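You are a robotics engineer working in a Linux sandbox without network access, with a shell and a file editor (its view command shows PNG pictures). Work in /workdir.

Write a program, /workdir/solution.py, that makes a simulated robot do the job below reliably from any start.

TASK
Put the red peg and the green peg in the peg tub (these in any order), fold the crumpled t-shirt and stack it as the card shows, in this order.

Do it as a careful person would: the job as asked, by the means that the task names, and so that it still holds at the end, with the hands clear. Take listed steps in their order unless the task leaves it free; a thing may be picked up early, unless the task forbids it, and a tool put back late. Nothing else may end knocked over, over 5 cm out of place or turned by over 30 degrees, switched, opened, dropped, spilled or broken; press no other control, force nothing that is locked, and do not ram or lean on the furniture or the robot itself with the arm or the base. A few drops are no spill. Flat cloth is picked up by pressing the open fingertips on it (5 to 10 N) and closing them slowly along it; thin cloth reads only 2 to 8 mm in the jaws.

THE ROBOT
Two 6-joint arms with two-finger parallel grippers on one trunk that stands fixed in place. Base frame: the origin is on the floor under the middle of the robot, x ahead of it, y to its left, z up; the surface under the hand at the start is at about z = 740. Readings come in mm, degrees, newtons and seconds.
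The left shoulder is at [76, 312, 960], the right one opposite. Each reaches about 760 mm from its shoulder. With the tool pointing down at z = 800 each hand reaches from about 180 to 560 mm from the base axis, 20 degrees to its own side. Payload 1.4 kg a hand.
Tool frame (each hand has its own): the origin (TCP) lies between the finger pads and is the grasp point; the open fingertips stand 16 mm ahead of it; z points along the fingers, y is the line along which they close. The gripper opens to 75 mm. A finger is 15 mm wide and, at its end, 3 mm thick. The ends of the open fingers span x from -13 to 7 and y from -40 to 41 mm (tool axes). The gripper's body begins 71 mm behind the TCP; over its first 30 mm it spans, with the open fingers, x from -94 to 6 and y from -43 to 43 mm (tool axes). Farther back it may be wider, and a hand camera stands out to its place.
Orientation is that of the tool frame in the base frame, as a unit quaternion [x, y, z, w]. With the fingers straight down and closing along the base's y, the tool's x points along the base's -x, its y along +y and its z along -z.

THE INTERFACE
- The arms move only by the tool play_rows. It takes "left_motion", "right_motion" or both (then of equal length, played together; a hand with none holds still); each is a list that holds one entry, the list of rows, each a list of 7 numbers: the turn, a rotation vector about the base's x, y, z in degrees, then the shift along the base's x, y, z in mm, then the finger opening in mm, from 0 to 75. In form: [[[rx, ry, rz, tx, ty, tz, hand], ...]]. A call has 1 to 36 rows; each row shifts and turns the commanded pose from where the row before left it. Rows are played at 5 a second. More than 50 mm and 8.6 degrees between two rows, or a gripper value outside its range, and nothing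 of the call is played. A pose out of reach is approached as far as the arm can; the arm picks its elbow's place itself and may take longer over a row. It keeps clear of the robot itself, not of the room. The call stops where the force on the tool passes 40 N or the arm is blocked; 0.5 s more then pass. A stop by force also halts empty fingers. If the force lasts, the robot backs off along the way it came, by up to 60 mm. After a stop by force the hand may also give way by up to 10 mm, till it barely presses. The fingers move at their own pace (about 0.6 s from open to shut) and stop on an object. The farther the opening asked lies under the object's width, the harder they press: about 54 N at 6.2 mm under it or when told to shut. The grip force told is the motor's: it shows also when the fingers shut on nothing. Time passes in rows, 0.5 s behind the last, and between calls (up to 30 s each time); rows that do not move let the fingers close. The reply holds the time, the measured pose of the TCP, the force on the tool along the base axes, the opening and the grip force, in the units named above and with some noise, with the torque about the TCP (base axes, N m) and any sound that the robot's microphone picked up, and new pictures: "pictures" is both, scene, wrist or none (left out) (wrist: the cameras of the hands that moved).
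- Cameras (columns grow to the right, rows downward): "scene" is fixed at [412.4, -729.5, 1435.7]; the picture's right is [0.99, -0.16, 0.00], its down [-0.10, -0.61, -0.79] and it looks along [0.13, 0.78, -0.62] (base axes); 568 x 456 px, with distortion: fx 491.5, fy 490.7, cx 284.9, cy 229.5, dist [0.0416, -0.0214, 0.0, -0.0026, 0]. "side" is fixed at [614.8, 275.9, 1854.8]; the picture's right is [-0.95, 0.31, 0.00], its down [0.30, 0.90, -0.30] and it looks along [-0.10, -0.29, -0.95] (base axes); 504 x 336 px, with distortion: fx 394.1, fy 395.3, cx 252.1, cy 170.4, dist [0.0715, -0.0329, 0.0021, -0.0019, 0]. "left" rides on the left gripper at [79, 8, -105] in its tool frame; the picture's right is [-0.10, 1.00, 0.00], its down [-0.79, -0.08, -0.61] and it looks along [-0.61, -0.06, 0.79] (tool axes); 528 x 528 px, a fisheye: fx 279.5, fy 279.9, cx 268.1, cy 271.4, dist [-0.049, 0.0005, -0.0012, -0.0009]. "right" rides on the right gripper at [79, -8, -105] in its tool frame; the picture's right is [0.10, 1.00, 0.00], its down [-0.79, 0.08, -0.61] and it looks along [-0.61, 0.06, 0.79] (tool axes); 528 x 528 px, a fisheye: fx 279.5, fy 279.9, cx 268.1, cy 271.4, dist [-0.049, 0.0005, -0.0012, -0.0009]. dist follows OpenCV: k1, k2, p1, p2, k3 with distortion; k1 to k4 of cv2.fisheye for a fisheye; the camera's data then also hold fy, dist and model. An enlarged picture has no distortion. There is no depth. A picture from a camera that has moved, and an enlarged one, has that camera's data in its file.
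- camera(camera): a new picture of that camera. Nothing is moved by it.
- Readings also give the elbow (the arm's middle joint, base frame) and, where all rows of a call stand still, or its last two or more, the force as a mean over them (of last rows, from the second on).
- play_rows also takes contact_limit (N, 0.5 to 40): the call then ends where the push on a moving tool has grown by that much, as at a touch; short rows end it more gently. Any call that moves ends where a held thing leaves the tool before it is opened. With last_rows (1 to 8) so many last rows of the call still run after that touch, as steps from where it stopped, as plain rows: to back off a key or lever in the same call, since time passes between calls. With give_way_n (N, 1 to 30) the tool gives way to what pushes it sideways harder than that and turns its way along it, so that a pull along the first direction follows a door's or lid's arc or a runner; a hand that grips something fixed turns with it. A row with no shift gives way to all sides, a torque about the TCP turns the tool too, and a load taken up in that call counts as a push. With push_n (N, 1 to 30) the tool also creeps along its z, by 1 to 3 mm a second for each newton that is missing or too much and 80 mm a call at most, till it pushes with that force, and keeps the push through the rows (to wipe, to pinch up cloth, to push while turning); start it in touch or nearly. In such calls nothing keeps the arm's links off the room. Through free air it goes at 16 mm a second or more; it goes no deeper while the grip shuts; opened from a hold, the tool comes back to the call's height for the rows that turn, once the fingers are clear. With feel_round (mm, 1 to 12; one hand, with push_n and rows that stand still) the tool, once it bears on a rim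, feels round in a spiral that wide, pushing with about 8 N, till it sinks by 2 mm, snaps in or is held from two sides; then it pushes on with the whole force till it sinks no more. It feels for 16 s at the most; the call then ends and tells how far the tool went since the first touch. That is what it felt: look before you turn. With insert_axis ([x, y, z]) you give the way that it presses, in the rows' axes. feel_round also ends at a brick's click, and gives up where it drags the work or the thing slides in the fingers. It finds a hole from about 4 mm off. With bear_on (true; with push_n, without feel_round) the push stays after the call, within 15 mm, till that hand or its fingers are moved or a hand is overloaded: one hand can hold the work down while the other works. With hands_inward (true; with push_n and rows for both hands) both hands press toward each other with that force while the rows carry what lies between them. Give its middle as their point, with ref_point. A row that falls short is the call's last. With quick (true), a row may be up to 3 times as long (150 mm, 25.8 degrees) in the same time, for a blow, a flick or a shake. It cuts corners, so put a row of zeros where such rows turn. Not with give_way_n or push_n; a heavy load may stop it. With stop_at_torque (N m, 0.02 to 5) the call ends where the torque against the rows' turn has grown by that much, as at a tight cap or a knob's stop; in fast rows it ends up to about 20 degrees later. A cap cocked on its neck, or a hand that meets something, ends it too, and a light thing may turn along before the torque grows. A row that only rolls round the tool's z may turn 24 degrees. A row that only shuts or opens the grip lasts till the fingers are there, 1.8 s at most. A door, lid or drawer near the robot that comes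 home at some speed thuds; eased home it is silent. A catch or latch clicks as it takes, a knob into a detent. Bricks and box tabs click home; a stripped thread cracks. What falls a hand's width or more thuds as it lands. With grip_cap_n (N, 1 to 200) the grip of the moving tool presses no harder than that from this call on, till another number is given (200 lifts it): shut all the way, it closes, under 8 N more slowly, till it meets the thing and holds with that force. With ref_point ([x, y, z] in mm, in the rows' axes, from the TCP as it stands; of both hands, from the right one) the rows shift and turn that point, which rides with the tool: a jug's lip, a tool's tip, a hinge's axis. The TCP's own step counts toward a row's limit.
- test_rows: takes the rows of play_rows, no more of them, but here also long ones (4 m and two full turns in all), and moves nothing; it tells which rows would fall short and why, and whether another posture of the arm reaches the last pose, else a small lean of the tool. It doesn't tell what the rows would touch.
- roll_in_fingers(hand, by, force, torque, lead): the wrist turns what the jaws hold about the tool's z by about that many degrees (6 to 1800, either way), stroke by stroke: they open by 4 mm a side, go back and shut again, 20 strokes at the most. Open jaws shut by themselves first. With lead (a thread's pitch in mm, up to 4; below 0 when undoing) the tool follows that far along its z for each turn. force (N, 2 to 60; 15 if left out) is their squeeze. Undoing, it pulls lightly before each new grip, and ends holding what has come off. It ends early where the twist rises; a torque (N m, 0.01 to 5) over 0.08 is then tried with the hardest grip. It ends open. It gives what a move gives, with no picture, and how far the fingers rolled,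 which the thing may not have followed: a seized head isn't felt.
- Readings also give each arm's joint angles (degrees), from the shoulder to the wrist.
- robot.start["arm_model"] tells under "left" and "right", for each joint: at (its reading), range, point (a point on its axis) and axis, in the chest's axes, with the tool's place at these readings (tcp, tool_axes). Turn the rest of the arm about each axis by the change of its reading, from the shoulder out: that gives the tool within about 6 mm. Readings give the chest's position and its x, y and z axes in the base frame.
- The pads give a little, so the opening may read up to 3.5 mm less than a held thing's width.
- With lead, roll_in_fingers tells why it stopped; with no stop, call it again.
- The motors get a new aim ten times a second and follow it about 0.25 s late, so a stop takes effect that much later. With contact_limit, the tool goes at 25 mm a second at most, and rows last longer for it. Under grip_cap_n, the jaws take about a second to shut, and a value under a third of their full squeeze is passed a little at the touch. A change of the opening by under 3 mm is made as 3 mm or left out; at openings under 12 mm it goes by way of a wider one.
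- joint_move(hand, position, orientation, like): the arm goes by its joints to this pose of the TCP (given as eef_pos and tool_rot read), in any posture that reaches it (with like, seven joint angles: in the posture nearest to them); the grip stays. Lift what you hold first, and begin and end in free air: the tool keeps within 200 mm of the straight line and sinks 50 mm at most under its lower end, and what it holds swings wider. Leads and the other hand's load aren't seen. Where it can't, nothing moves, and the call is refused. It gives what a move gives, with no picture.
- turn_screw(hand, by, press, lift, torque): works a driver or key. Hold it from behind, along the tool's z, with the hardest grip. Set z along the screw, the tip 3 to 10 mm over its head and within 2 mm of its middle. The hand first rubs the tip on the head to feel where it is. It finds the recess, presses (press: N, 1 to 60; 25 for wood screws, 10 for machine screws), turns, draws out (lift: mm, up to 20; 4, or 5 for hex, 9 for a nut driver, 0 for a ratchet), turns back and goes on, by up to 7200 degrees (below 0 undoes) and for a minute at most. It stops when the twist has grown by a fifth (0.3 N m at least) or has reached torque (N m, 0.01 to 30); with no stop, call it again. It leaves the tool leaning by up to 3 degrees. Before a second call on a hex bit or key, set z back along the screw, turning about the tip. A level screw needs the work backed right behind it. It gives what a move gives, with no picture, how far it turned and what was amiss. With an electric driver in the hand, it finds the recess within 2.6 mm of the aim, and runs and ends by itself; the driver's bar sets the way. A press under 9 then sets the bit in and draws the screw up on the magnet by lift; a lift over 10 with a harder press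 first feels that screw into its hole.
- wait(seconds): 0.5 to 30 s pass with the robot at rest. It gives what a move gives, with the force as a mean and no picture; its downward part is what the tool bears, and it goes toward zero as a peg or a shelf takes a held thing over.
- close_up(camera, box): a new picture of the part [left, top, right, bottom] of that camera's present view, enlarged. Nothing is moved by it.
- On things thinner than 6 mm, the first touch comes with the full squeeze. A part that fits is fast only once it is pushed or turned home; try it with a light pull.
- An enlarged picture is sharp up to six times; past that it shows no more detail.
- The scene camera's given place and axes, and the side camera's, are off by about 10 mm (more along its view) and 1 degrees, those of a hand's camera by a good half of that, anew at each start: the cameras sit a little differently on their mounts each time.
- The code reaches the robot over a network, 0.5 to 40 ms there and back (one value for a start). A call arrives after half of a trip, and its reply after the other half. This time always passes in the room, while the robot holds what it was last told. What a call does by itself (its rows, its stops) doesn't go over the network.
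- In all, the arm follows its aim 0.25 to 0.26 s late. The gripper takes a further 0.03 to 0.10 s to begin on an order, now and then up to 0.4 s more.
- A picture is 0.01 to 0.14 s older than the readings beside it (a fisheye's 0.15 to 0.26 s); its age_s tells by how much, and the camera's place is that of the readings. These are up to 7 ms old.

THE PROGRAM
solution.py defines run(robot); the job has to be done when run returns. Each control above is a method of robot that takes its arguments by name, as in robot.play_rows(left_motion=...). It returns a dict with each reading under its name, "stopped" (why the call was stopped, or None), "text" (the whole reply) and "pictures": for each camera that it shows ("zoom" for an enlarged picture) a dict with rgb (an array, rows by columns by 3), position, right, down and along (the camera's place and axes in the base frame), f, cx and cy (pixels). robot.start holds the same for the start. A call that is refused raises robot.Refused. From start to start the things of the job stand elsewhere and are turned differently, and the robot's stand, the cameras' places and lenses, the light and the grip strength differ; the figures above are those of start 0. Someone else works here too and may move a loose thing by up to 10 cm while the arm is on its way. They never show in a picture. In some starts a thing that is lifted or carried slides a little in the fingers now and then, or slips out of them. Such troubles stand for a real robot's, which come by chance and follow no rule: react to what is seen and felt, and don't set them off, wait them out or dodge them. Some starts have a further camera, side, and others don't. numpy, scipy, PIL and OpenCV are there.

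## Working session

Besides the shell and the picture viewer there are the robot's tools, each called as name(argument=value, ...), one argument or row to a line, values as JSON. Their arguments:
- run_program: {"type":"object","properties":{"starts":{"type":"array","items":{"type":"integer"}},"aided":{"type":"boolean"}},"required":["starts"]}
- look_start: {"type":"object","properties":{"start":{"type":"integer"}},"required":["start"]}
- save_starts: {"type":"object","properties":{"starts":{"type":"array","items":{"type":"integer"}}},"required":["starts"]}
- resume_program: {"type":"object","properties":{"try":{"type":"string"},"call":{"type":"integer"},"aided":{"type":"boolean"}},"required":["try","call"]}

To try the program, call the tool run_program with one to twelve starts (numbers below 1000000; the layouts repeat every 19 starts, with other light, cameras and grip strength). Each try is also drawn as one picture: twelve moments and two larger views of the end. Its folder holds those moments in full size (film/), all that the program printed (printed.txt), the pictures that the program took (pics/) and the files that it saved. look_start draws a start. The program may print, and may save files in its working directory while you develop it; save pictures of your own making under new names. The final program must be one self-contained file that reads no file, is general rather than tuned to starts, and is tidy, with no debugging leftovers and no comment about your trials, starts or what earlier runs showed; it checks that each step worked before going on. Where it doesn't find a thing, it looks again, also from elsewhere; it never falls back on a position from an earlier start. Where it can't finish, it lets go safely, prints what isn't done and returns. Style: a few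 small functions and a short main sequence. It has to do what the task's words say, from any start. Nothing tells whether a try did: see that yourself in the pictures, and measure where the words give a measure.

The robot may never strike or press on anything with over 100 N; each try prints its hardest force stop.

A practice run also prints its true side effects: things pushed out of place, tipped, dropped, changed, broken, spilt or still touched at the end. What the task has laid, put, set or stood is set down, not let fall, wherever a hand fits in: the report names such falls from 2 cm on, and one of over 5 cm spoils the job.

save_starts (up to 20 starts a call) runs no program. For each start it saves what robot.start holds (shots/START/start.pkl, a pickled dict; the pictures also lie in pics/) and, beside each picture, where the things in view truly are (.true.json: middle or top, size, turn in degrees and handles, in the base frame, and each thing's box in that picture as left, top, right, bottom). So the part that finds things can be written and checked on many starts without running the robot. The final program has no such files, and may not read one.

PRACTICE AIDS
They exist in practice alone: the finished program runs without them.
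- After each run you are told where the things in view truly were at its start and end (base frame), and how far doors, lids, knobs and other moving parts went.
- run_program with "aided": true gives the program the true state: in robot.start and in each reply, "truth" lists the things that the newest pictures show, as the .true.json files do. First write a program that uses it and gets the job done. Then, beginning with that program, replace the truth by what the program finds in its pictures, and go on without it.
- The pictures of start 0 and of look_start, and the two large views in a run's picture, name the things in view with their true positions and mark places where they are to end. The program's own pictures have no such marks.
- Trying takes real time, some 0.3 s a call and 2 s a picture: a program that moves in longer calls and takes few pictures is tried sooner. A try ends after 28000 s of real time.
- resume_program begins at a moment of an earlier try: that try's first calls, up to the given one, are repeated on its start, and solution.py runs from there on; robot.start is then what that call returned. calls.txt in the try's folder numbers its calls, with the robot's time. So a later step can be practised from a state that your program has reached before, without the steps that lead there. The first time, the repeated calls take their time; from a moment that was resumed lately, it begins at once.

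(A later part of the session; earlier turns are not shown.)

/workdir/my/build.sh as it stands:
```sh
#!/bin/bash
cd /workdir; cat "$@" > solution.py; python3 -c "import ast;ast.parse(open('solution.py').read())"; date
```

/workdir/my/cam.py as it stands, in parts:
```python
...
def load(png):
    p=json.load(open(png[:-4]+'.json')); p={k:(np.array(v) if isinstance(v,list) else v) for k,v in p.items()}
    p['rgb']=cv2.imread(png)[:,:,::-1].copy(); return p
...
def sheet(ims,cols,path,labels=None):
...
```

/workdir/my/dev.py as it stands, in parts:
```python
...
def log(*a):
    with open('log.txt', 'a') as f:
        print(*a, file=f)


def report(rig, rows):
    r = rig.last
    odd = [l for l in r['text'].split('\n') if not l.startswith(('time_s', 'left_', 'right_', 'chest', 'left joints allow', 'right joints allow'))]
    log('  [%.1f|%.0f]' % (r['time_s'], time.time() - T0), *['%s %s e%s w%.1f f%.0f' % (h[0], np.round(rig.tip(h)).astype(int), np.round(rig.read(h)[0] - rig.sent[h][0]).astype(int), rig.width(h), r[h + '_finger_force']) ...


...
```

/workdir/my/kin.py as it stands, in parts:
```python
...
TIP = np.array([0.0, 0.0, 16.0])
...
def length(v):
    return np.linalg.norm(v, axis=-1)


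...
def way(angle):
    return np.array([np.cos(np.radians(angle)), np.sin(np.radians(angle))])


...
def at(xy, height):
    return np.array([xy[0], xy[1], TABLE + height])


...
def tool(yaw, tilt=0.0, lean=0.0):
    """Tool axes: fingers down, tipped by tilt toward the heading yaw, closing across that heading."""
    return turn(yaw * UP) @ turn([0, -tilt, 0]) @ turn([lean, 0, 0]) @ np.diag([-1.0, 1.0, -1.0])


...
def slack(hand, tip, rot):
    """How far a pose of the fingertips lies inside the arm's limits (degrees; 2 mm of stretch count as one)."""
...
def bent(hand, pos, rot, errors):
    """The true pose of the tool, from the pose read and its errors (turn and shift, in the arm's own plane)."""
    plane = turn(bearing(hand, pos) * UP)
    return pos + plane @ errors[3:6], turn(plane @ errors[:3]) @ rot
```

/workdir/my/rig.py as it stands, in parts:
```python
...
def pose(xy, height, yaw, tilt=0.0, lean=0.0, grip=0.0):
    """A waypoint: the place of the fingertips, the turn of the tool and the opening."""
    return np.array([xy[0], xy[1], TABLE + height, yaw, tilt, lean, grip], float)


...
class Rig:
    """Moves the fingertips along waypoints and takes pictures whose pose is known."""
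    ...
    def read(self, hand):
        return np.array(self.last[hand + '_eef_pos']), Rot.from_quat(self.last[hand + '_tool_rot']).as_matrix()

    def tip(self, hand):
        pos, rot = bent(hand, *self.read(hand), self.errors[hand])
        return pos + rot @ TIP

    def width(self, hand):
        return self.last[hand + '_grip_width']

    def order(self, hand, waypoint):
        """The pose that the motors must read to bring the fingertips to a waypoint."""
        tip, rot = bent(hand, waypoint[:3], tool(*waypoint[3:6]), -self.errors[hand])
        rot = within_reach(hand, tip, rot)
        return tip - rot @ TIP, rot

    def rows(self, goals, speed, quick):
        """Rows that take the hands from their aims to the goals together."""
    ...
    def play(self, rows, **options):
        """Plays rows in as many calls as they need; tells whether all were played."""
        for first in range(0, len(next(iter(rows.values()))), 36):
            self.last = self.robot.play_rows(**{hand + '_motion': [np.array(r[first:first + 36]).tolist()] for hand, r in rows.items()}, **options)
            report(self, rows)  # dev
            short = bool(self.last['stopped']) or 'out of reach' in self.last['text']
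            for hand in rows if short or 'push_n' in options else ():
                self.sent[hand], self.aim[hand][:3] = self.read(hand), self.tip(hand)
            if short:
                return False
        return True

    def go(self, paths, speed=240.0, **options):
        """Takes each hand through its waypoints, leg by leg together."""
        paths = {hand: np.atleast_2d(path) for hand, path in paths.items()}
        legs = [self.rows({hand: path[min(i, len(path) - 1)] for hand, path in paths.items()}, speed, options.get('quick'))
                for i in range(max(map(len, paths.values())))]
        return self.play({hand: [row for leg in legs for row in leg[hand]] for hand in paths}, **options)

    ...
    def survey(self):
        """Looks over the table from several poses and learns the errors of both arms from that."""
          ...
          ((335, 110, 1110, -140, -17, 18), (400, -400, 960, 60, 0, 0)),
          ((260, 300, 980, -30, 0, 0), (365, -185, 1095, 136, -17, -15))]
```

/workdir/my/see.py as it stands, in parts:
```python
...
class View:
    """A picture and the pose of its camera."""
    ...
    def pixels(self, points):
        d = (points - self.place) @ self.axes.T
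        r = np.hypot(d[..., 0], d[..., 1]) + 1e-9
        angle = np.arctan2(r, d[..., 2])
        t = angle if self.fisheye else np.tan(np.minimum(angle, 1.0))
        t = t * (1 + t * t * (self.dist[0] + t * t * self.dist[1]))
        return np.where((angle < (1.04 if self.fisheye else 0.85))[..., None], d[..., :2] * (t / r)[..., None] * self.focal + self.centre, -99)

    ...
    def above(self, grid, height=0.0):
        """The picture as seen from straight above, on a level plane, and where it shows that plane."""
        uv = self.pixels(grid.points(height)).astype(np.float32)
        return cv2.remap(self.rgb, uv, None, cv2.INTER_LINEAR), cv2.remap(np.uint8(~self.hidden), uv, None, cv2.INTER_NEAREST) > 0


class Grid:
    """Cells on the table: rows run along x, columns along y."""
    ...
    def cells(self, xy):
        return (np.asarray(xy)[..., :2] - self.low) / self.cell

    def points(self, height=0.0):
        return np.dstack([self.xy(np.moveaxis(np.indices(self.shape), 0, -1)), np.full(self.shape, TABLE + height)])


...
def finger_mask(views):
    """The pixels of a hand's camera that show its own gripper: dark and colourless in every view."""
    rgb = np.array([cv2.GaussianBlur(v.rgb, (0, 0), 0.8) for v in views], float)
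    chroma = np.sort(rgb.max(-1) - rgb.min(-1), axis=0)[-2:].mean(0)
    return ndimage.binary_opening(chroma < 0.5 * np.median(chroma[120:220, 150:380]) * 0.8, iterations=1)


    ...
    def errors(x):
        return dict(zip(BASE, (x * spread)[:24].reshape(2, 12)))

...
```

View /workdir/my/a.png

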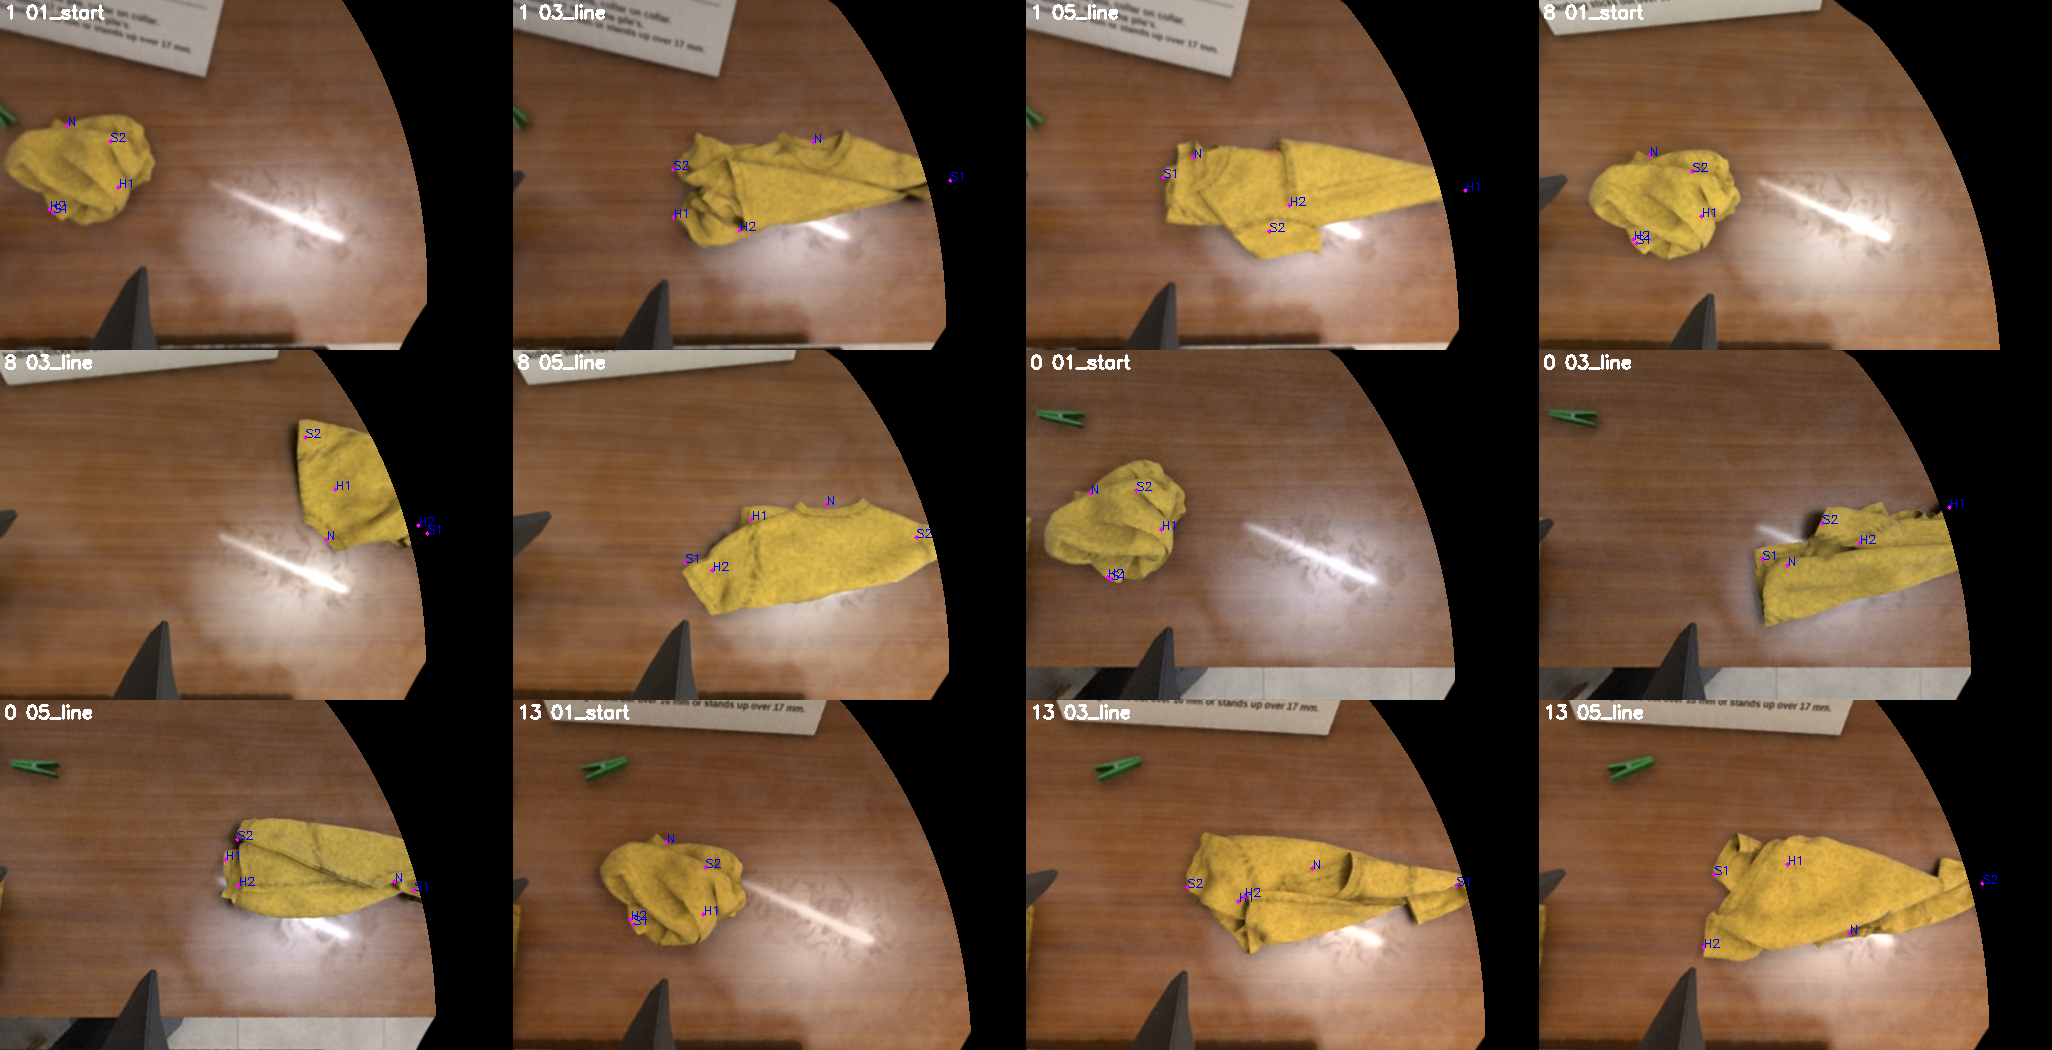

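View /workdir/start0/pics/000_scene.png

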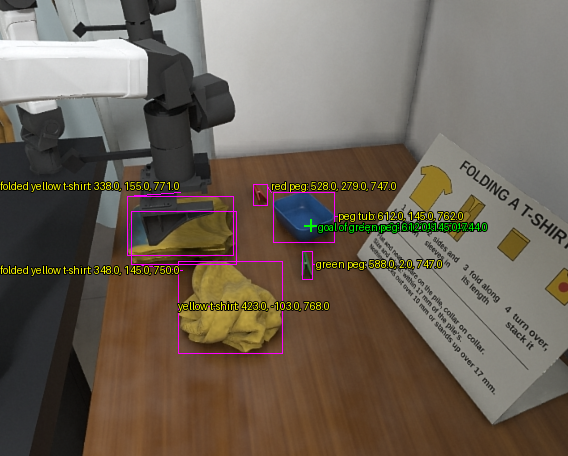

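```bash
cd /workdir; cat my/tab.py; cat my/cam.py; ls shots/0 shots/0/pics; python3 -c "
import json
d=json.load(open('shots/0/pics/000_scene.true.json'))
print(json.dumps(d)[:3500])"
```

```text
import json,glob,pickle,numpy as np
for i in range(19):
    th={}
    for f in glob.glob(f'shots/{i}/pics/*.true.json'):
        for t in json.load(open(f))['things']:
            k=t['name']+('_top' if 'top' in t else '')
            if 'folded' in k: k+=str(int(t['centre'][2]>t['foot_top_z'][0]+0 and 0))+str(t['centre'][2])
            th[k]=t
    d=pickle.load(open(f'shots/{i}/start.pkl','rb'))
    print('==',i,'L',d['left_eef_pos'],'R',d['right_eef_pos'],'chest',d['chest position'],list(d['pictures']))
    for k,t in sorted(th.items()):
        if k.endswith('_top'): continue
        if k=='yellow t-shirt': print('   shirt',t['centre'],t['own_corners'],t['neck'],t['lies_open'],t['top_z'])
        else: print('  ',k,t['centre'],t['size'],t['yaw'])
import numpy as np, cv2, json
def load(png):
    p=json.load(open(png[:-4]+'.json')); p={k:(np.array(v) if isinstance(v,list) else v) for k,v in p.items()}
    p['rgb']=cv2.imread(png)[:,:,::-1].copy(); return p
def project(p,X):
    d=np.asarray(X,float)-p['position']
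    x,y,z=d@p['right'],d@p['down'],d@p['along']
    k=p.get('dist')
    if p.get('model')=='fisheye':
        r=np.hypot(x,y)+1e-9; t=np.arctan2(r,z); t2=t*t
        s=t*(1+t2*(k[0]+t2*(k[1]+t2*(k[2]+t2*k[3]))))/r
        u,v=x*s,y*s; bad=t>1.05
    else:
        bad=z<10; z=np.maximum(z,10); u,v=x/z,y/z
        if k is not None:
            r2=u*u+v*v; bad=bad|(r2>1.2); s=1+r2*(k[0]+r2*(k[1]+r2*k[4]))
            u,v=u*s+2*k[2]*u*v+k[3]*(r2+2*u*u), v*s+k[2]*(r2+2*v*v)+2*k[3]*u*v
    u=u*p['f']+p['cx']; v=v*p.get('fy',p['f'])+p['cy']
    return np.stack([np.where(bad,-99,u),np.where(bad,-99,v)],-1)
def top(p,z=740,x0=-50,x1=1000,y0=-800,y1=700,s=3):
    xs=np.arange(x1,x0,-s); ys=np.arange(y1,y0,-s)
    X,Y=np.meshgrid(xs,ys,indexing='ij')
    uv=project(p,np.stack([X,Y,np.full(X.shape,z)],-1)).astype(np.float32)
    return cv2.remap(p['rgb'],uv[...,0],uv[...,1],cv2.INTER_LINEAR)
def sheet(ims,cols,path,labels=None):
    h=max(i.shape[0] for i in ims); w=max(i.shape[1] for i in ims)
    rows=(len(ims)+cols-1)//cols
    c=np.zeros((rows*h,cols*w,3),np.uint8)
    for n,i in enumerate(ims):
        i=np.ascontiguousarray(i)
        if i.ndim==2: i=np.dstack([i]*3)
        if labels: cv2.putText(i,str(labels[n]),(4,18),0,0.6,(255,255,255),2)
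        c[n//cols*h:n//cols*h+i.shape[0],n%cols*w:n%cols*w+i.shape[1]]=i
    cv2.imwrite(path,c[:,:,::-1])
def rays(p,uv):
    uv=np.asarray(uv,float); sh=uv.shape[:-1]; uv=uv.reshape(-1,2)
    a=(uv[:,0]-p['cx'])/p['f']; b=(uv[:,1]-p['cy'])/p.get('fy',p['f']); k=p.get('dist')
    if p.get('model')=='fisheye':
        r=np.hypot(a,b)+1e-12; t=r.copy()
        for _ in range(10):
            t2=t*t; t=r/(1+t2*(k[0]+t2*(k[1]+t2*(k[2]+t2*k[3]))))
        d=np.stack([np.sin(t)*a/r,np.sin(t)*b/r,np.cos(t)],1)
    else:
        if k is not None:
            ab=cv2.undistortPoints(np.stack([a,b],1)[:,None],np.eye(3),np.array(k,float))[:,0]; a,b=ab.T
        d=np.stack([a,b,np.ones_like(a)],1); d/=np.linalg.norm(d,axis=1)[:,None]
    return (d@np.array([p['right'],p['down'],p['along']])).reshape(*sh,3)
def hit(p,uv,z):
    d=rays(p,uv); return p['position']+d*((z-p['position'][2])/d[...,2])[...,None]
shots/0:
pics
start.pkl

shots/0/pics:
000_left.json
000_left.png
000_left.true.json
000_right.json
000_right.png
000_right.true.json
000_scene.json
000_scene.png
000_scene.true.json
000_side.json
000_side.png
000_side.true.json
{"time_s": 0.0, "things": [{"name": "red peg", "centre": [528.0, 279.0, 747.0], "size": [72.0, 21.0, 15.0], "yaw": -81.0, "tilt": 0, "foot_top_z": [740.0, 755.0], "box": [253, 184, 267, 205]}, {"name": "peg tub", "top": [612.0, 145.0, 744.0], "size": [112.0, 82.0], "yaw": -69.0}, {"name": "green peg", "centre": [588.0, 2.0, 747.0], "size": [72.0, 21.0, 15.0], "yaw": -97.0, "tilt": 0, "foot_top_z": [740.0, 755.0], "box": [302, 251, 312, 279]}, {"name": "yellow t-shirt", "centre": [423.0, -103.0, 768.0], "corners": [[378.0, 10.0, 777.0], [330.0, -125.0, 749.0], [464.0, -195.0, 769.0], [511.0, -120.0, 763.0]], "top_z": 821.0, "own_corners": [[411.0, -158.0, 741.0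], [335.0, -71.0, 742.0], [332.0, -78.0, 742.0], [473.0, -118.0, 741.0]], "lies_open": 0.19, "neck": [469.0, -44.0, 745.0], "box": [178, 261, 282, 353]}, {"name": "folded yellow t-shirt", "centre": [338.0, 155.0, 771.0], "size": [189.0, 229.0, 21.0], "yaw": -91.0, "tilt": 0, "foot_top_z": [761.0, 782.0], "box": [127, 196, 233, 255]}, {"name": "folded yellow t-shirt", "centre": [348.0, 145.0, 750.0], "size": [189.0, 229.0, 21.0], "yaw": -93.0, "tilt": 0, "foot_top_z": [738.0, 762.0], "box": [131, 211, 236, 264]}, {"name": "peg tub", "centre": [612.0, 145.0, 762.0], "size": [130.0, 100.0, 45.0], "yaw": -69.0, "tilt": 0, "foot_top_z": [740.0, 785.0], "box": [273, 192, 334, 242]}]}
```

```bash
cd /workdir; cat > my/maps.py <<'E'
import sys,glob,json,pickle
exec(open('my/kin.py').read())
sys.path.insert(0,'my'); import cam
ims=[]
for i in range(19):
    th={}
    for f in glob.glob(f'shots/{i}/pics/*.true.json'):
        for t in json.load(open(f))['things']:
            if 'centre' in t: th[t['name']+str(t['centre'][2] if 'folded' in t['name'] else '')]=t
    fs=glob.glob(f'shots/{i}/pics/000_side.png') or glob.glob(f'shots/{i}/pics/000_scene.png')
    s=3.2
    im=np.ascontiguousarray(cam.top(cam.load(fs[0]),x0=0,x1=900,y0=-750,y1=550,s=s))
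    px=lambda p:(int((550-p[1])/s),int((900-p[0])/s))
    for k,t in th.items():
        if 'size' in t:
            a,b=way(t['yaw']),way(t['yaw']+90); c=np.array(t['centre'][:2])
            cv2.polylines(im,[np.array([px(c+u*a*t['size'][0]/2+v*b*t['size'][1]/2) for u,v in((1,1),(1,-1),(-1,-1),(-1,1))])],True,(0,255,255),1)
    cv2.circle(im,px((60,300)),int(600/s),(255,0,255),1); cv2.circle(im,px((60,-300)),int(600/s),(0,255,0),1)
    for x in (200,400,600): cv2.line(im,px((x,550)),px((x,-750)),(200,200,200),1)
    for y in (0,-400): cv2.line(im,px((0,y)),px((900,y)),(200,200,200),1)
    ims.append(im)
cam.sheet(ims,5,'my/a.png',list(range(19)))
E
python3 my/maps.py
```

```text
(no output)
```

View /workdir/my/a.png

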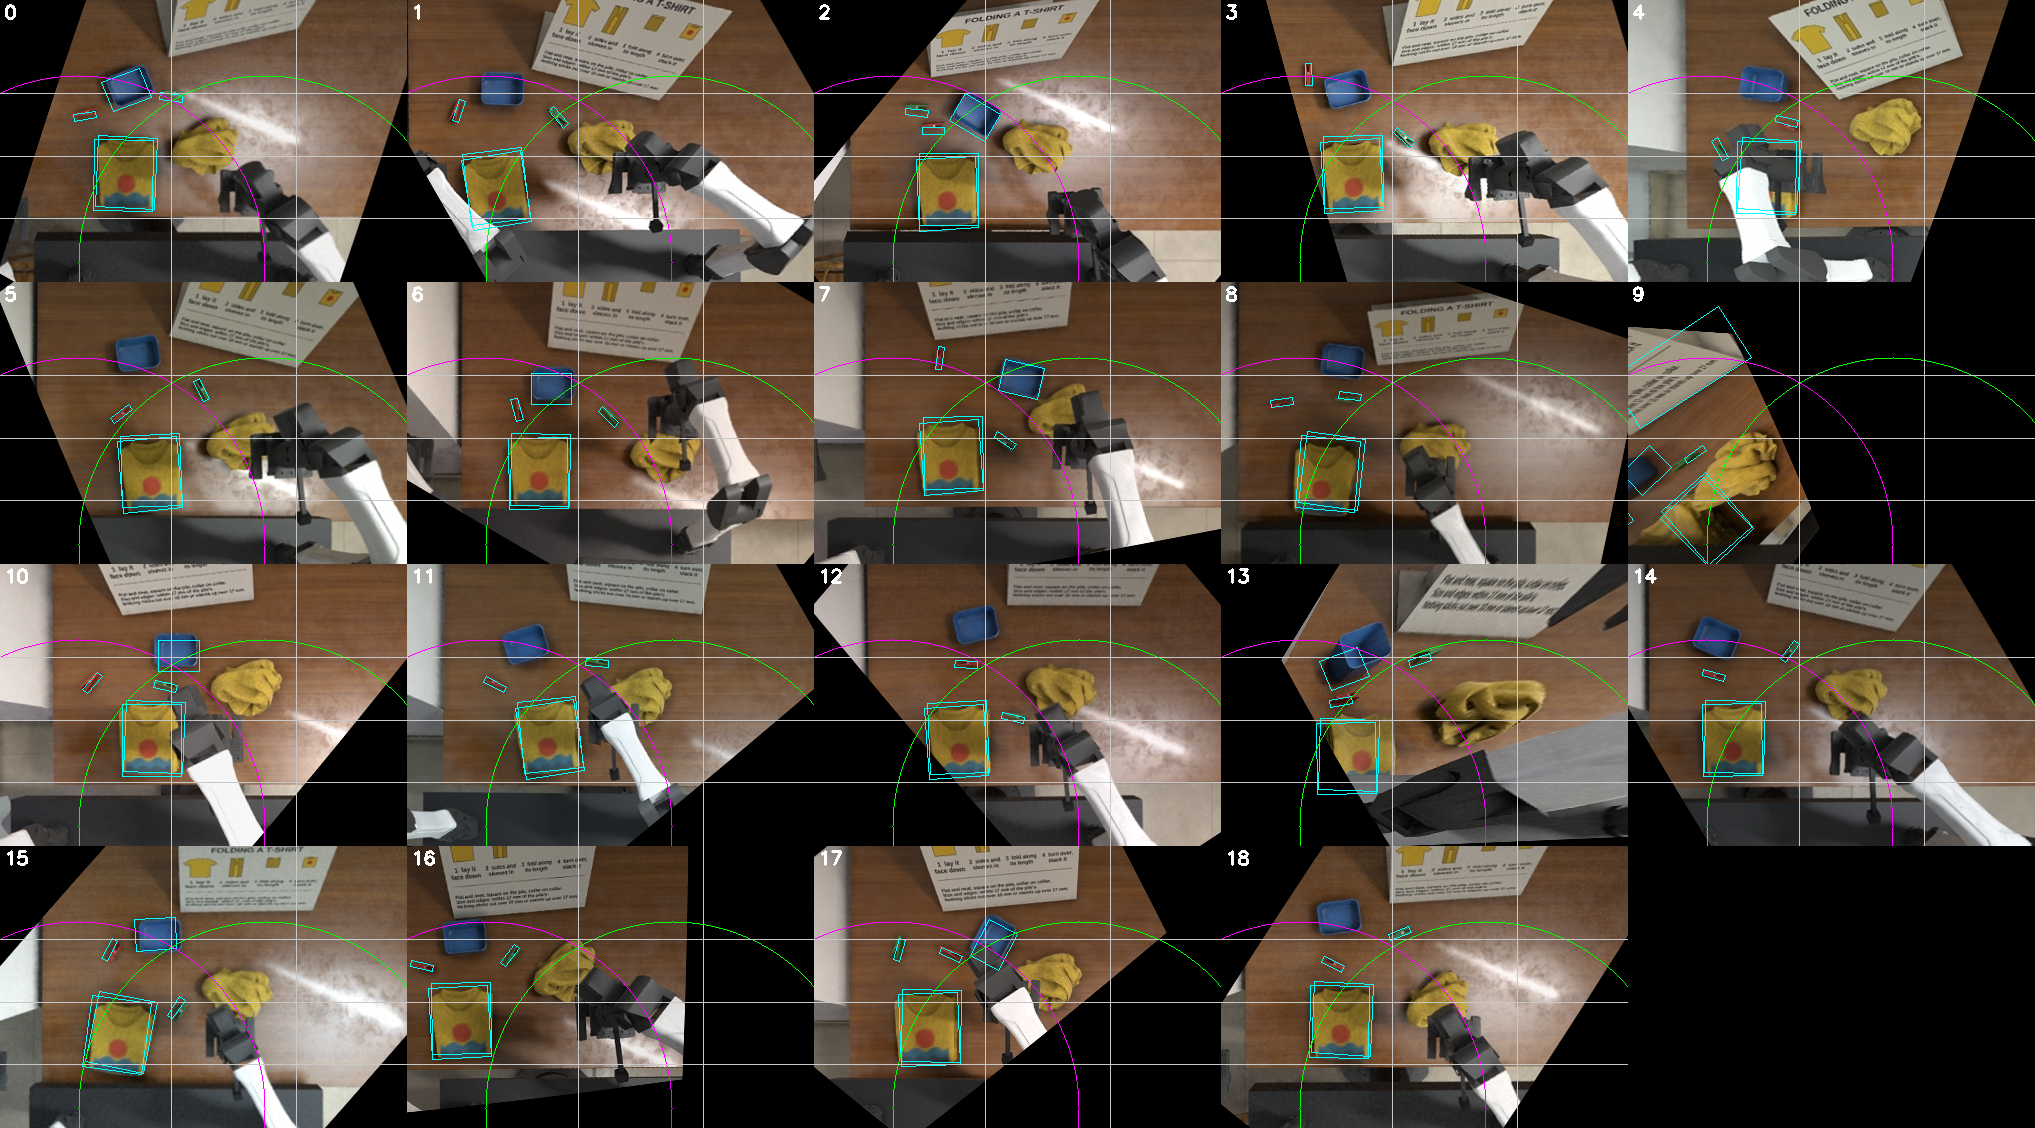

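```bash
cd /workdir; cat > my/e3.py <<'E'

def run(robot):
    rig = Rig(robot)
    rig.survey()
    rig.go({'right': pose((350, -450), 200, -20, grip=44)})
    for hand, xy, yaw, tilt in (('right', (240, -480), -45, 0), ('right', (400, -560), -90, 0), ('right', (560, -560), -27, 24), ('left', (240, -60), -90, 0), ('left', (250, -250), -70, 30)):
        if hand == 'left':
            rig.go({'right': pose((350, -550), 200, -20, grip=44)})
        rig.go({hand: [pose(xy, 150, yaw, tilt, grip=44), pose(xy, 20, yaw, tilt, grip=44)]})
        log(hand, xy)
        for h in (10, 3, -3, -8, -14, -20, -28):
            rig.go({hand: [pose(xy, h, yaw, tilt, grip=44)] * 3}, speed=60)
            log('     h', h, rig.tip(hand) - at(xy, 0), rig.last[hand + '_force'])
        rig.go({hand: pose(xy, 150, yaw, tilt, grip=44)})
E
my/build.sh my/kin.py my/see.py my/rig.py my/dev.py my/e3.py
```

```text
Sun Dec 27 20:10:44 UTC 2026
```

run_program(
  starts=[3,13,14],
  aided=true,
)

```text
start 3: the program ran to its end; ended at 94 s after 67 calls; force stops 0; side effects: none; picture: runs/006_start3/film.png
truly, at the start (base frame, mm): red peg middle [661.0, 269.0, 747.0], turned 1.0 degrees; peg tub top [607.0, 151.0, 744.0], turned -76.0 degrees; green peg middle [460.0, -35.0, 747.0], turned -133.0 degrees; yellow t-shirt middle [430.0, -224.0, 768.0], its own corners (two of the hem, then the upper outer ends) [[395.0, -268.0, 741.0], [365.0, -157.0, 742.0], [359.0, -162.0, 742.0], [469.0, -259.0, 741.0]], the middle of its top edge [497.0, -191.0, 745.0], 19% lying open; folded yellow t-shirt middle [336.0, 130.0, 771.0], turned -87.0 degrees; folded yellow t-shirt middle [349.0, 125.0, 750.0], turned -89.0 degrees
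truly, at the end (base frame, mm): red peg middle [661.0, 269.0, 747.0], turned 1.0 degrees; peg tub top [607.0, 151.0, 744.0], turned -76.0 degrees; green peg middle [460.0, -35.0, 747.0], turned -133.0 degrees; yellow t-shirt middle [430.0, -224.0, 768.0], its own corners (two of the hem, then the upper outer ends) [[395.0, -268.0, 741.0], [365.0, -157.0, 742.0], [359.0, -162.0, 742.0], [469.0, -259.0, 741.0]], the middle of its top edge [497.0, -191.0, 745.0], 19% lying open; folded yellow t-shirt middle [336.0, 130.0, 771.0], turned -87.0 degrees; folded yellow t-shirt middle [349.0, 125.0, 750.0], turned -89.0 degrees

start 13: the program ran to its end; ended at 92 s after 67 calls; force stops 0; side effects: none; picture: runs/006_start13/film.png
truly, at the start (base frame, mm): red peg middle [458.0, 167.0, 747.0], turned -80.0 degrees; peg tub top [564.0, 155.0, 744.0], turned -69.0 degrees; green peg middle [591.0, -87.0, 747.0], turned 108.0 degrees; yellow t-shirt middle [398.0, -207.0, 768.0], its own corners (two of the hem, then the upper outer ends) [[356.0, -245.0, 741.0], [347.0, -129.0, 742.0], [340.0, -133.0, 742.0], [430.0, -249.0, 741.0]], the middle of its top edge [471.0, -187.0, 745.0], 19% lying open; folded yellow t-shirt middle [278.0, 148.0, 771.0], turned -89.0 degrees; folded yellow t-shirt middle [289.0, 140.0, 750.0], turned -92.0 degrees; peg tub middle [564.0, 155.0, 762.0], turned -69.0 degrees
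truly, at the end (base frame, mm): red peg middle [458.0, 167.0, 747.0], turned -80.0 degrees; peg tub top [564.0, 155.0, 744.0], turned -69.0 degrees; green peg middle [591.0, -87.0, 747.0], turned 108.0 degrees; yellow t-shirt middle [398.0, -207.0, 768.0], its own corners (two of the hem, then the upper outer ends) [[356.0, -245.0, 741.0], [347.0, -129.0, 742.0], [340.0, -133.0, 742.0], [430.0, -249.0, 741.0]], the middle of its top edge [471.0, -187.0, 745.0], 19% lying open; folded yellow t-shirt middle [278.0, 148.0, 771.0], turned -89.0 degrees; folded yellow t-shirt middle [289.0, 140.0, 750.0], turned -92.0 degrees

start 14: the program ran to its end; ended at 91 s after 66 calls; force stops 0; side effects: none; picture: runs/006_start14/film.png
truly, at the start (base frame, mm): red peg middle [543.0, 275.0, 747.0], turned -105.0 degrees; peg tub top [651.0, 265.0, 744.0], turned -113.0 degrees; green peg middle [620.0, 32.0, 747.0], turned 142.0 degrees; yellow t-shirt middle [484.0, -160.0, 768.0], its own corners (two of the hem, then the upper outer ends) [[450.0, -205.0, 741.0], [418.0, -94.0, 742.0], [412.0, -99.0, 742.0], [524.0, -194.0, 741.0]], the middle of its top edge [551.0, -126.0, 745.0], 19% lying open; folded yellow t-shirt middle [336.0, 216.0, 771.0], turned -89.0 degrees; folded yellow t-shirt middle [347.0, 208.0, 750.0], turned -91.0 degrees
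truly, at the end (base frame, mm): red peg middle [543.0, 275.0, 747.0], turned -105.0 degrees; peg tub top [651.0, 265.0, 744.0], turned -113.0 degrees; green peg middle [620.0, 32.0, 747.0], turned 142.0 degrees; yellow t-shirt middle [484.0, -160.0, 768.0], its own corners (two of the hem, then the upper outer ends) [[450.0, -205.0, 741.0], [418.0, -94.0, 742.0], [412.0, -99.0, 742.0], [524.0, -194.0, 741.0]], the middle of its top edge [551.0, -126.0, 745.0], 19% lying open
```

```bash
cd /workdir; paste <(grep -E '^     h|^(left|right)' runs/006_start3/log.txt) <(grep -E '^     h|^(left|right)' runs/006_start13/log.txt)  <(grep -E '^     h|^(left|right)' runs/006_start14/log.txt) | column -t -s$'\t'; grep -E 'stop|reach' runs/006_*/log.txt | head; cat runs/006_start3/calls.txt | head -30
```

```text
runs/006_start13/log.txt:  [40.7|84] r [ 242 -482  739] e[ 2 -2 19] w44.1 f0  right hand out of reach, approached as far as the arm can: row 1 (row 1: the arm would meet the robot's body; short by 4.0 mm and 0.0 degrees)
runs/006_start13/log.txt:  [41.4|86] r [ 241 -482  739] e[ 2 -2 27] w44.1 f0  right hand out of reach, approached as far as the arm can: row 1 (row 1: the arm would meet the robot's body; short by 9.0 mm and 0.0 degrees)
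runs/006_start14/log.txt:  [39.7|79] r [ 240 -481  737] e[-1 -2 17] w43.9 f0  right hand out of reach, approached as far as the arm can: row 1 (row 1: the arm would meet the robot's body; short by 4.0 mm and 0.0 degrees)
runs/006_start14/log.txt:  [40.4|80] r [ 240 -481  737] e[ 0 -1 25] w43.9 f0  right hand out of reach, approached as far as the arm can: row 1 (row 1: the arm would meet the robot's body; short by 8.0 mm and 0.0 degrees)
runs/006_start3/log.txt:  [41.8|82] r [ 241 -482  741] e[ 1 -2 21] w44.8 f0  right hand out of reach, approached as far as the arm can: row 1 (row 1: the arm would meet the robot's body; short by 6.0 mm and 0.0 degrees)
runs/006_start3/log.txt:  [42.6|84] r [ 241 -482  741] e[ 1 -2 29] w44.8 f0  right hand out of reach, approached as far as the arm can: row 1 (row 1: the arm would meet the robot's body; short by 9.0 mm and 0.0 degrees)
1 1.4 s play_rows
2 1.4 s camera
3 1.5 s camera
4 3.0 s play_rows
5 3.1 s camera
6 3.1 s camera
7 5.1 s play_rows
8 5.1 s camera
9 5.2 s camera
10 8.8 s play_rows
11 8.8 s camera
12 8.8 s camera
13 12.2 s play_rows
14 12.3 s camera
15 12.3 s camera
16 16.3 s play_rows
17 16.3 s camera
18 16.4 s camera
19 32.4 s play_rows
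20 33.3 s play_rows
21 35.3 s play_rows
22 36.4 s play_rows
23 37.6 s play_rows
24 38.8 s play_rows
25 39.9 s play_rows
26 41.0 s play_rows
27 41.8 s play_rows
28 42.6 s play_rows
29 43.9 s play_rows
30 46.3 s play_rowsbash: column: command not found
```

```bash
cd /workdir; paste <(grep -E '^     h|^(left|right)' runs/006_start3/log.txt) <(grep -E '^     h|^(left|right)' runs/006_start13/log.txt)  <(grep -E '^     h|^(left|right)' runs/006_start14/log.txt) | expand -t 56
```

```text
right (240, -480)                                       right (240, -480)                                       right (240, -480)
     h 10 [0.3 0.  9.2] [0.0, 0.3, 1.7]                      h 10 [ 0.4 -1.8 12.4] [1.1, -0.4, 0.5]                  h 10 [-1.5 -0.2 14. ] [0.7, 0.8, 1.2]
     h 3 [ 0.6 -1.   3.4] [-0.3, 0.1, 0.5]                   h 3 [ 0.6 -1.2  5.4] [-0.6, 0.2, 0.9]                   h 3 [-0.6 -0.6  6.4] [0.4, 0.8, 0.9]
     h -3 [ 0.8 -1.6  1.4] [0.9, 1.2, 5.0]                   h -3 [ 1.5 -1.8  0.3] [-0.3, -0.4, 0.3]                 h -3 [-0.  -0.4  0.5] [0.4, -0.3, 0.3]
     h -8 [ 0.8 -1.6  1.2] [0.2, 1.5, 8.8]                   h -8 [ 1.5 -2.  -0.2] [-0.9, 0.3, 5.4]                  h -8 [-0.1 -0.  -2.1] [-1.6, 0.1, 3.2]
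     h -14 [ 0.7 -1.6  0.9] [-1.8, 1.8, 12.0]                h -14 [ 1.5 -2.  -0.8] [-1.1, 2.4, 10.6]                h -14 [ 0.1 -0.2 -2.5] [-0.4, -1.3, 7.9]
     h -20 [ 0.7 -1.7  0.9] [-0.4, 2.5, 11.5]                h -20 [ 1.5 -2.  -1. ] [-0.8, 1.9, 13.0]                h -20 [-0.5 -0.9 -2.9] [-3.0, 1.9, 11.3]
     h -28 [ 0.7 -1.7  0.9] [-1.3, 2.2, 12.1]                h -28 [ 1.4 -2.1 -0.9] [-0.9, 2.1, 12.4]                h -28 [-0.1 -0.6 -2.8] [-1.4, 0.6, 10.5]
right (400, -560)                                       right (400, -560)                                       right (400, -560)
     h 10 [-4.7 -0.8  1.7] [-2.2, 2.3, 2.3]                  h 10 [-1.9 -0.3  0.4] [-0.3, -0.5, 2.2]                 h 10 [0.2 0.  0.1] [-0.2, -0.7, 0.5]
     h 3 [-4.6 -0.7  1.4] [-3.6, 2.3, 5.3]                   h 3 [-2.  -0.4 -0.1] [-1.3, 0.3, 4.6]                   h 3 [ 0.1  0.3 -3.5] [-1.0, 0.2, 2.9]
     h -3 [-4.7 -0.7  1.1] [-3.0, 1.6, 6.8]                  h -3 [-1.9 -0.4 -0.8] [-3.0, 1.2, 6.5]                  h -3 [ 0.2  0.4 -3.9] [-2.2, 0.7, 5.4]
     h -8 [-4.6 -0.3  0.9] [-4.3, 2.4, 9.4]                  h -8 [-2.  -0.6 -1.1] [-3.2, 2.0, 9.8]                  h -8 [-0.   0.5 -4.2] [-1.6, 0.5, 6.8]
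     h -14 [-4.6 -0.3  0.6] [-4.4, 2.2, 10.9]                h -14 [-2.  -0.4 -1.5] [-4.7, 2.4, 12.0]                h -14 [-0.   0.5 -4.6] [-0.7, 0.2, 8.7]
     h -20 [-4.5 -0.6 -0. ] [-4.5, 2.9, 12.5]                h -20 [-1.9 -0.3 -1.9] [-3.4, 2.0, 12.9]                h -20 [ 0.2  0.6 -4.9] [-2.3, 0.3, 12.1]
     h -28 [-4.4 -0.6 -0.4] [-6.2, 1.7, 18.1]                h -28 [-1.9 -0.4 -2.2] [-5.3, 2.8, 16.2]                h -28 [ 0.1  0.7 -5.8] [-3.5, 2.1, 14.9]
right (560, -560)                                       right (560, -560)                                       right (560, -560)
     h 10 [-0.6 -1.1  6. ] [-2.4, 0.6, 2.3]                  h 10 [-1.1 -0.8  5.6] [-1.1, 0.5, 2.9]                  h 10 [1.  1.3 3.1] [-1.6, 0.7, 0.7]
     h 3 [-0.7 -1.2  5.6] [-3.5, 1.3, 3.3]                   h 3 [-1.1 -0.8  5.1] [-4.9, 1.4, 4.5]                   h 3 [1.2 1.4 2.6] [-2.0, 1.6, 3.8]
     h -3 [-0.7 -1.   5.2] [-2.9, 1.9, 6.4]                  h -3 [-1.1 -1.1  4.6] [-5.6, 2.4, 6.9]                  h -3 [1.  0.9 1.8] [-5.4, 3.9, 5.3]
     h -8 [-0.8 -1.2  4.9] [-5.7, 2.7, 7.2]                  h -8 [-1.1 -1.   4.2] [-7.1, 3.5, 7.9]                  h -8 [1.  0.7 1.5] [-6.3, 4.3, 7.3]
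     h -14 [-0.5 -1.2  4.4] [-6.3, 1.7, 10.4]                h -14 [-1.2 -0.8  3.8] [-7.6, 3.5, 11.0]                h -14 [0.8 0.8 1.1] [-4.6, 2.9, 8.7]
     h -20 [-0.4 -1.2  3.9] [-6.0, 1.5, 12.3]                h -20 [-1.2 -1.   3.3] [-6.7, 2.9, 13.0]                h -20 [1.  1.1 0.7] [-5.5, 2.8, 10.9]
     h -28 [-0.5 -1.3  3.2] [-7.4, 3.0, 15.4]                h -28 [-0.9 -0.8  2.7] [-10.9, 4.8, 14.4]               h -28 [ 1.1  0.7 -0.1] [-7.0, 4.6, 13.3]
left (240, -60)                                         left (240, -60)                                         left (240, -60)
     h 10 [-3.2 -1.  11.2] [-1.4, 1.3, 0.7]                  h 10 [ 1.1 -1.9 13.5] [0.9, -0.7, -0.3]                 h 10 [ 1.7 -2.1 13.8] [0.2, 0.1, 1.4]
     h 3 [-3.3 -1.1  4.1] [-0.7, -0.3, 1.5]                  h 3 [ 0.7 -0.9  6.2] [0.0, 1.5, 2.2]                    h 3 [ 0.7 -0.5  6.1] [-0.2, -0.7, 1.0]
     h -3 [-3.1 -1.1  3.7] [-0.5, -0.1, 2.5]                 h -3 [ 0.8 -1.6  3.6] [-0.2, 1.0, 3.2]                  h -3 [ 0.4 -1.1  2.8] [0.0, 0.3, 2.5]
     h -8 [-2.9 -1.   3.4] [-1.9, 1.4, 5.1]                  h -8 [ 1.3 -1.3  3.3] [-1.0, 3.3, 5.5]                  h -8 [ 0.2 -1.3  2.5] [-0.4, 1.8, 4.9]
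     h -14 [-3.1 -1.1  3.1] [-1.6, 2.0, 7.5]                 h -14 [ 0.7 -1.5  2.8] [-0.1, 2.1, 7.1]                 h -14 [ 0.1 -1.   2. ] [-1.1, 2.7, 7.4]
     h -20 [-3.2 -0.7  3. ] [-4.2, 3.9, 8.8]                 h -20 [ 0.7 -1.5  2.5] [-1.1, 2.6, 9.6]                 h -20 [-0.1 -1.1  1.8] [-1.0, 2.8, 9.0]
     h -28 [-3.5 -0.9  2.6] [-2.6, 3.1, 13.4]                h -28 [ 0.9 -1.4  2.2] [-2.3, 3.3, 12.7]                h -28 [-0.2 -1.3  1.3] [-0.3, 3.1, 12.7]
left (250, -250)                                        left (250, -250)                                        left (250, -250)
     h 10 [-1.1 -1.1 18.6] [0.2, 0.4, 3.8]                   h 10 [ 1.1 -1.  14.9] [-0.3, -0.2, 0.2]                 h 10 [ 1.6 -0.9 15.8] [0.4, -0.1, 0.9]
     h 3 [-0.8 -0.9 18.1] [-0.9, 0.1, 6.1]                   h 3 [ 0.7 -1.7 10.7] [0.2, 1.1, 2.9]                    h 3 [ 1.  -1.3 11.2] [0.1, 1.3, 3.5]
     h -3 [-0.2 -0.5 17.6] [-0.6, 1.3, 8.6]                  h -3 [ 0.7 -1.7 10.3] [-0.4, 4.4, 5.2]                  h -3 [ 1.2 -1.2 10.8] [-1.7, 3.2, 4.5]
     h -8 [-0.8 -0.9 17.1] [-2.2, 4.2, 9.9]                  h -8 [ 0.8 -1.5 10.2] [-0.7, 4.2, 5.2]                  h -8 [ 1.4 -1.3 10.6] [-1.6, 5.5, 5.4]
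     h -14 [-1.1 -1.  16.9] [-2.3, 5.2, 11.3]                h -14 [ 0.7 -1.6  9.9] [-1.1, 5.0, 7.7]                 h -14 [ 1.3 -1.2 10.2] [-3.2, 7.1, 9.0]
     h -20 [-1.1 -0.9 16.6] [-3.4, 8.8, 12.4]                h -20 [ 0.8 -1.6  9.3] [-1.4, 4.0, 9.9]                 h -20 [ 1.4 -1.2  9.9] [-2.5, 7.7, 9.5]
     h -28 [-1.1 -0.8 16.1] [-3.9, 9.6, 15.6]                h -28 [ 0.8 -1.6  8.8] [-1.7, 6.2, 12.2]                h -28 [ 1.1 -1.3  9.4] [-2.7, 7.6, 12.2]
```

```bash
cd /workdir
cat > my/t6.py <<'E'
import sys,glob,pickle,json
exec(''.join(open(f'/workdir/my/{n}.py').read() for n in ('kin','see','rig')))
sys.path.insert(0,'/workdir/my'); import cam
table,hidden=pickle.load(open('runs/005_start1/rig.pkl','rb'))
d=pickle.load(open('shots/1/start.pkl','rb'))
def cam_at(hand,p):
    pic=dict(d['pictures'][hand]); R0=Rot.from_quat(d[hand+'_tool_rot']).as_matrix(); p0=np.array(d[hand+'_eef_pos'])
    R=tool(*p[3:6]); pos=p[:3]-R@TIP
    pic['position']=pos+R@R0.T@(np.array(pic['position'])-p0)
    for k in('right','down','along'): pic[k]=R@R0.T@np.array(pic[k])
    return View(pic,hidden[hand])
def score(hand,p,G):
    s=slack(hand,p[:3],tool(*p[3:6]))
    if s<3: return -10+s
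    v=cam_at(hand,p); P=G.points(); uv=v.pixels(P)
    ok=(uv>4).all(-1)&(uv<523).all(-1); i=np.int32(uv.clip(0,527)); ok&=~v.hidden[i[...,1],i[...,0]]
    dd=P-v.place; ob=np.hypot(dd[...,0],dd[...,1])/-dd[...,2]
    return ok.mean()*10-ob.mean()-0.001*max(0,length(dd).mean()-500)
if __name__=='__main__':
  ims=[]
  for hand,lo,hi in(('right',(170,-680),(660,60)),('right',(180,-540),(640,20)),('left',(170,-400),(650,200))):
    G=Grid(lo,hi,20)
    r=optimize.differential_evolution(lambda p:-score(hand,p,G),[(230,600),(-650,400),(900,1300),(-180,180),(-45,45),(-45,45)],seed=1,maxiter=60,popsize=14,polish=False)
    v=cam_at(hand,r.x); print(hand,r.x.round(),r.fun,v.place.round())
    G=Grid((100,-800),(800,300),3); im=np.uint8(v.above(G)[1])[::-1,::-1]*200
    im=np.ascontiguousarray(np.dstack([im]*3)); px=lambda q:tuple(np.int32(np.array(G.shape)-1-G.cells(q))[::-1].tolist()); cv2.rectangle(im,px(lo),px(hi),(255,0,0)); ims.append(im)
  cam.sheet(ims,3,'my/a.png')
E
python3 my/t6.py
```

```text
right [ 296. -227. 1131.  144.  -27.  -19.] -9.265247170887838 [ 291. -261. 1271.]
right [ 300. -215. 1083.  140.  -20.  -13.] -9.502525081196604 [ 314. -251. 1221.]
left [ 250.   59. 1154. -134.   -6.   33.] -9.124148410154016 [ 254.  148. 1267.]
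```

View /workdir/my/a.png

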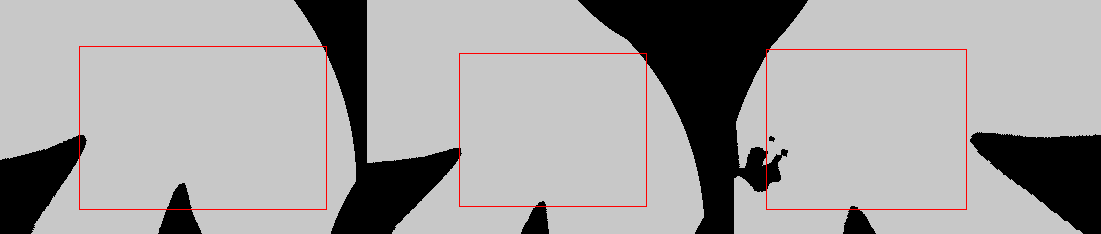

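```bash
cd /workdir; python3 - <<'E'
s=open('my/see.py').read()
s=s.replace('''    return ndimage.binary_opening(chroma < 0.5 * np.median(chroma[120:220, 150:380]) * 0.8, iterations=1)
''','''    parts, _ = ndimage.label(ndimage.binary_opening(chroma < 0.4 * np.median(chroma[120:220, 150:380])))
    return (parts > 0) & np.isin(parts, parts[344, 150:390])
''')
open('my/see.py','w').write(s)
s=open('my/rig.py').read()
s=s.replace('''        tip, rot = bent(hand, waypoint[:3], tool(*waypoint[3:6]), -self.errors[hand])
''','''        tip, rot = bent(hand, waypoint[:3], tool(*waypoint[3:6]), -self.errors[hand])
''')
s=s.replace('''        legs = [self.rows({hand: path[min(i, len(path) - 1)] for hand, path in paths.items()}, speed, options.get('quick'))
                for i in range(max(map(len, paths.values())))]
''','''        legs = [self.rows({hand: path[min(i, len(path) - 1)] for hand, path in paths.items()}, pace, options.get('quick'))
                for i, pace in enumerate(np.broadcast_to(speed, max(map(len, paths.values()))))]
''')
s=s.replace('''            report(self, rows)  # dev
''','''            report(self, rows, first)  # dev
''')
s=s.replace('''            for hand in rows if short or 'push_n' in options else ():
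                self.sent[hand], self.aim[hand][:3] = self.read(hand), self.tip(hand)
            if short:
                return False
''','''            if short:
                for hand in rows:
                    self.sent[hand], self.aim[hand][:3] = self.read(hand), self.tip(hand)
                return False
''')
s=s.replace('(365, -185, 1095, 136, -17, -15)','(300, -215, 1090, 140, -20, -13)')
open('my/rig.py','w').write(s)
s=open('my/dev.py').read()
s=s.replace("def report(rig, rows):\n    r = rig.last","def report(rig, rows, first):\n    r = rig.last")
s=s.replace("'%s %s e%s w%.1f f%.0f' % (h[0], np.round(rig.tip(h)).astype(int), np.round(rig.read(h)[0] - rig.sent[h][0]).astype(int), rig.width(h), r[h + '_finger_force']) for h in rows], r['stopped'] or '', *odd)",
 "'%s %s e%s F%s w%.1f f%.0f' % (h[0], np.round(rig.tip(h)).astype(int), np.round(rig.read(h)[0] - rig.sent[h][0]).astype(int) if first + 36 >= len(rows[h]) else '-', np.round(r[h + '_force']).astype(int), rig.width(h), r[h + '_finger_force']) for h in rows], *odd)")
open('my/dev.py','w').write(s)
E
grep -h -E "reach|stopped" runs/005_*/log.txt | cut -c1-330 | head -12
```

```text
  [63.5|286] r [ 273 -311  740] e[ 3 -3 -8] w41.0 f0 stopped in row 25 (right hand): the force on the tool passed its limit at 40 N (the readings are from after the stop); the commanded pose is now the measured one stops so far: 1, the hardest at 40 N stopped in row 25 (right hand): the force on the tool passed its limit at 40 N
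  [59.6|359] r [ 348 -216  744] e[-4 -1 -4] w45.9 f0 stopped in row 20 (right hand): the force on the tool passed its limit at 40 N (the readings are from after the stop); the commanded pose is now the measured one stops so far: 1, the hardest at 40 N stopped in row 20 (right hand): the force on the tool passed its limit at 40 N
  [70.1|418] r [ 347 -380  745] e[ 2 -3 -3] w43.9 f0 stopped in row 19 (right hand): the force on the tool passed its limit at 40 N (the readings are from after the stop); the commanded pose is now the measured one stops so far: 1, the hardest at 40 N stopped in row 19 (right hand): the force on the tool passed its limit at 40 N
  [37.7|214] r [544 121 748] e[18 18 -1] w0.5 f0  right hand out of reach, approached as far as the arm can: row 8 (row 8: the arm is stretched; short by 0.0 mm and 0.0 degrees)
  [46.9|242] r [ 387 -652  742] e[ -11    6 -118] w0.5 f0  right hand out of reach, approached as far as the arm can: row 25 (row 25: the arm can't take that pose from this posture; short by 7.0 mm and 1.0 degrees)
```

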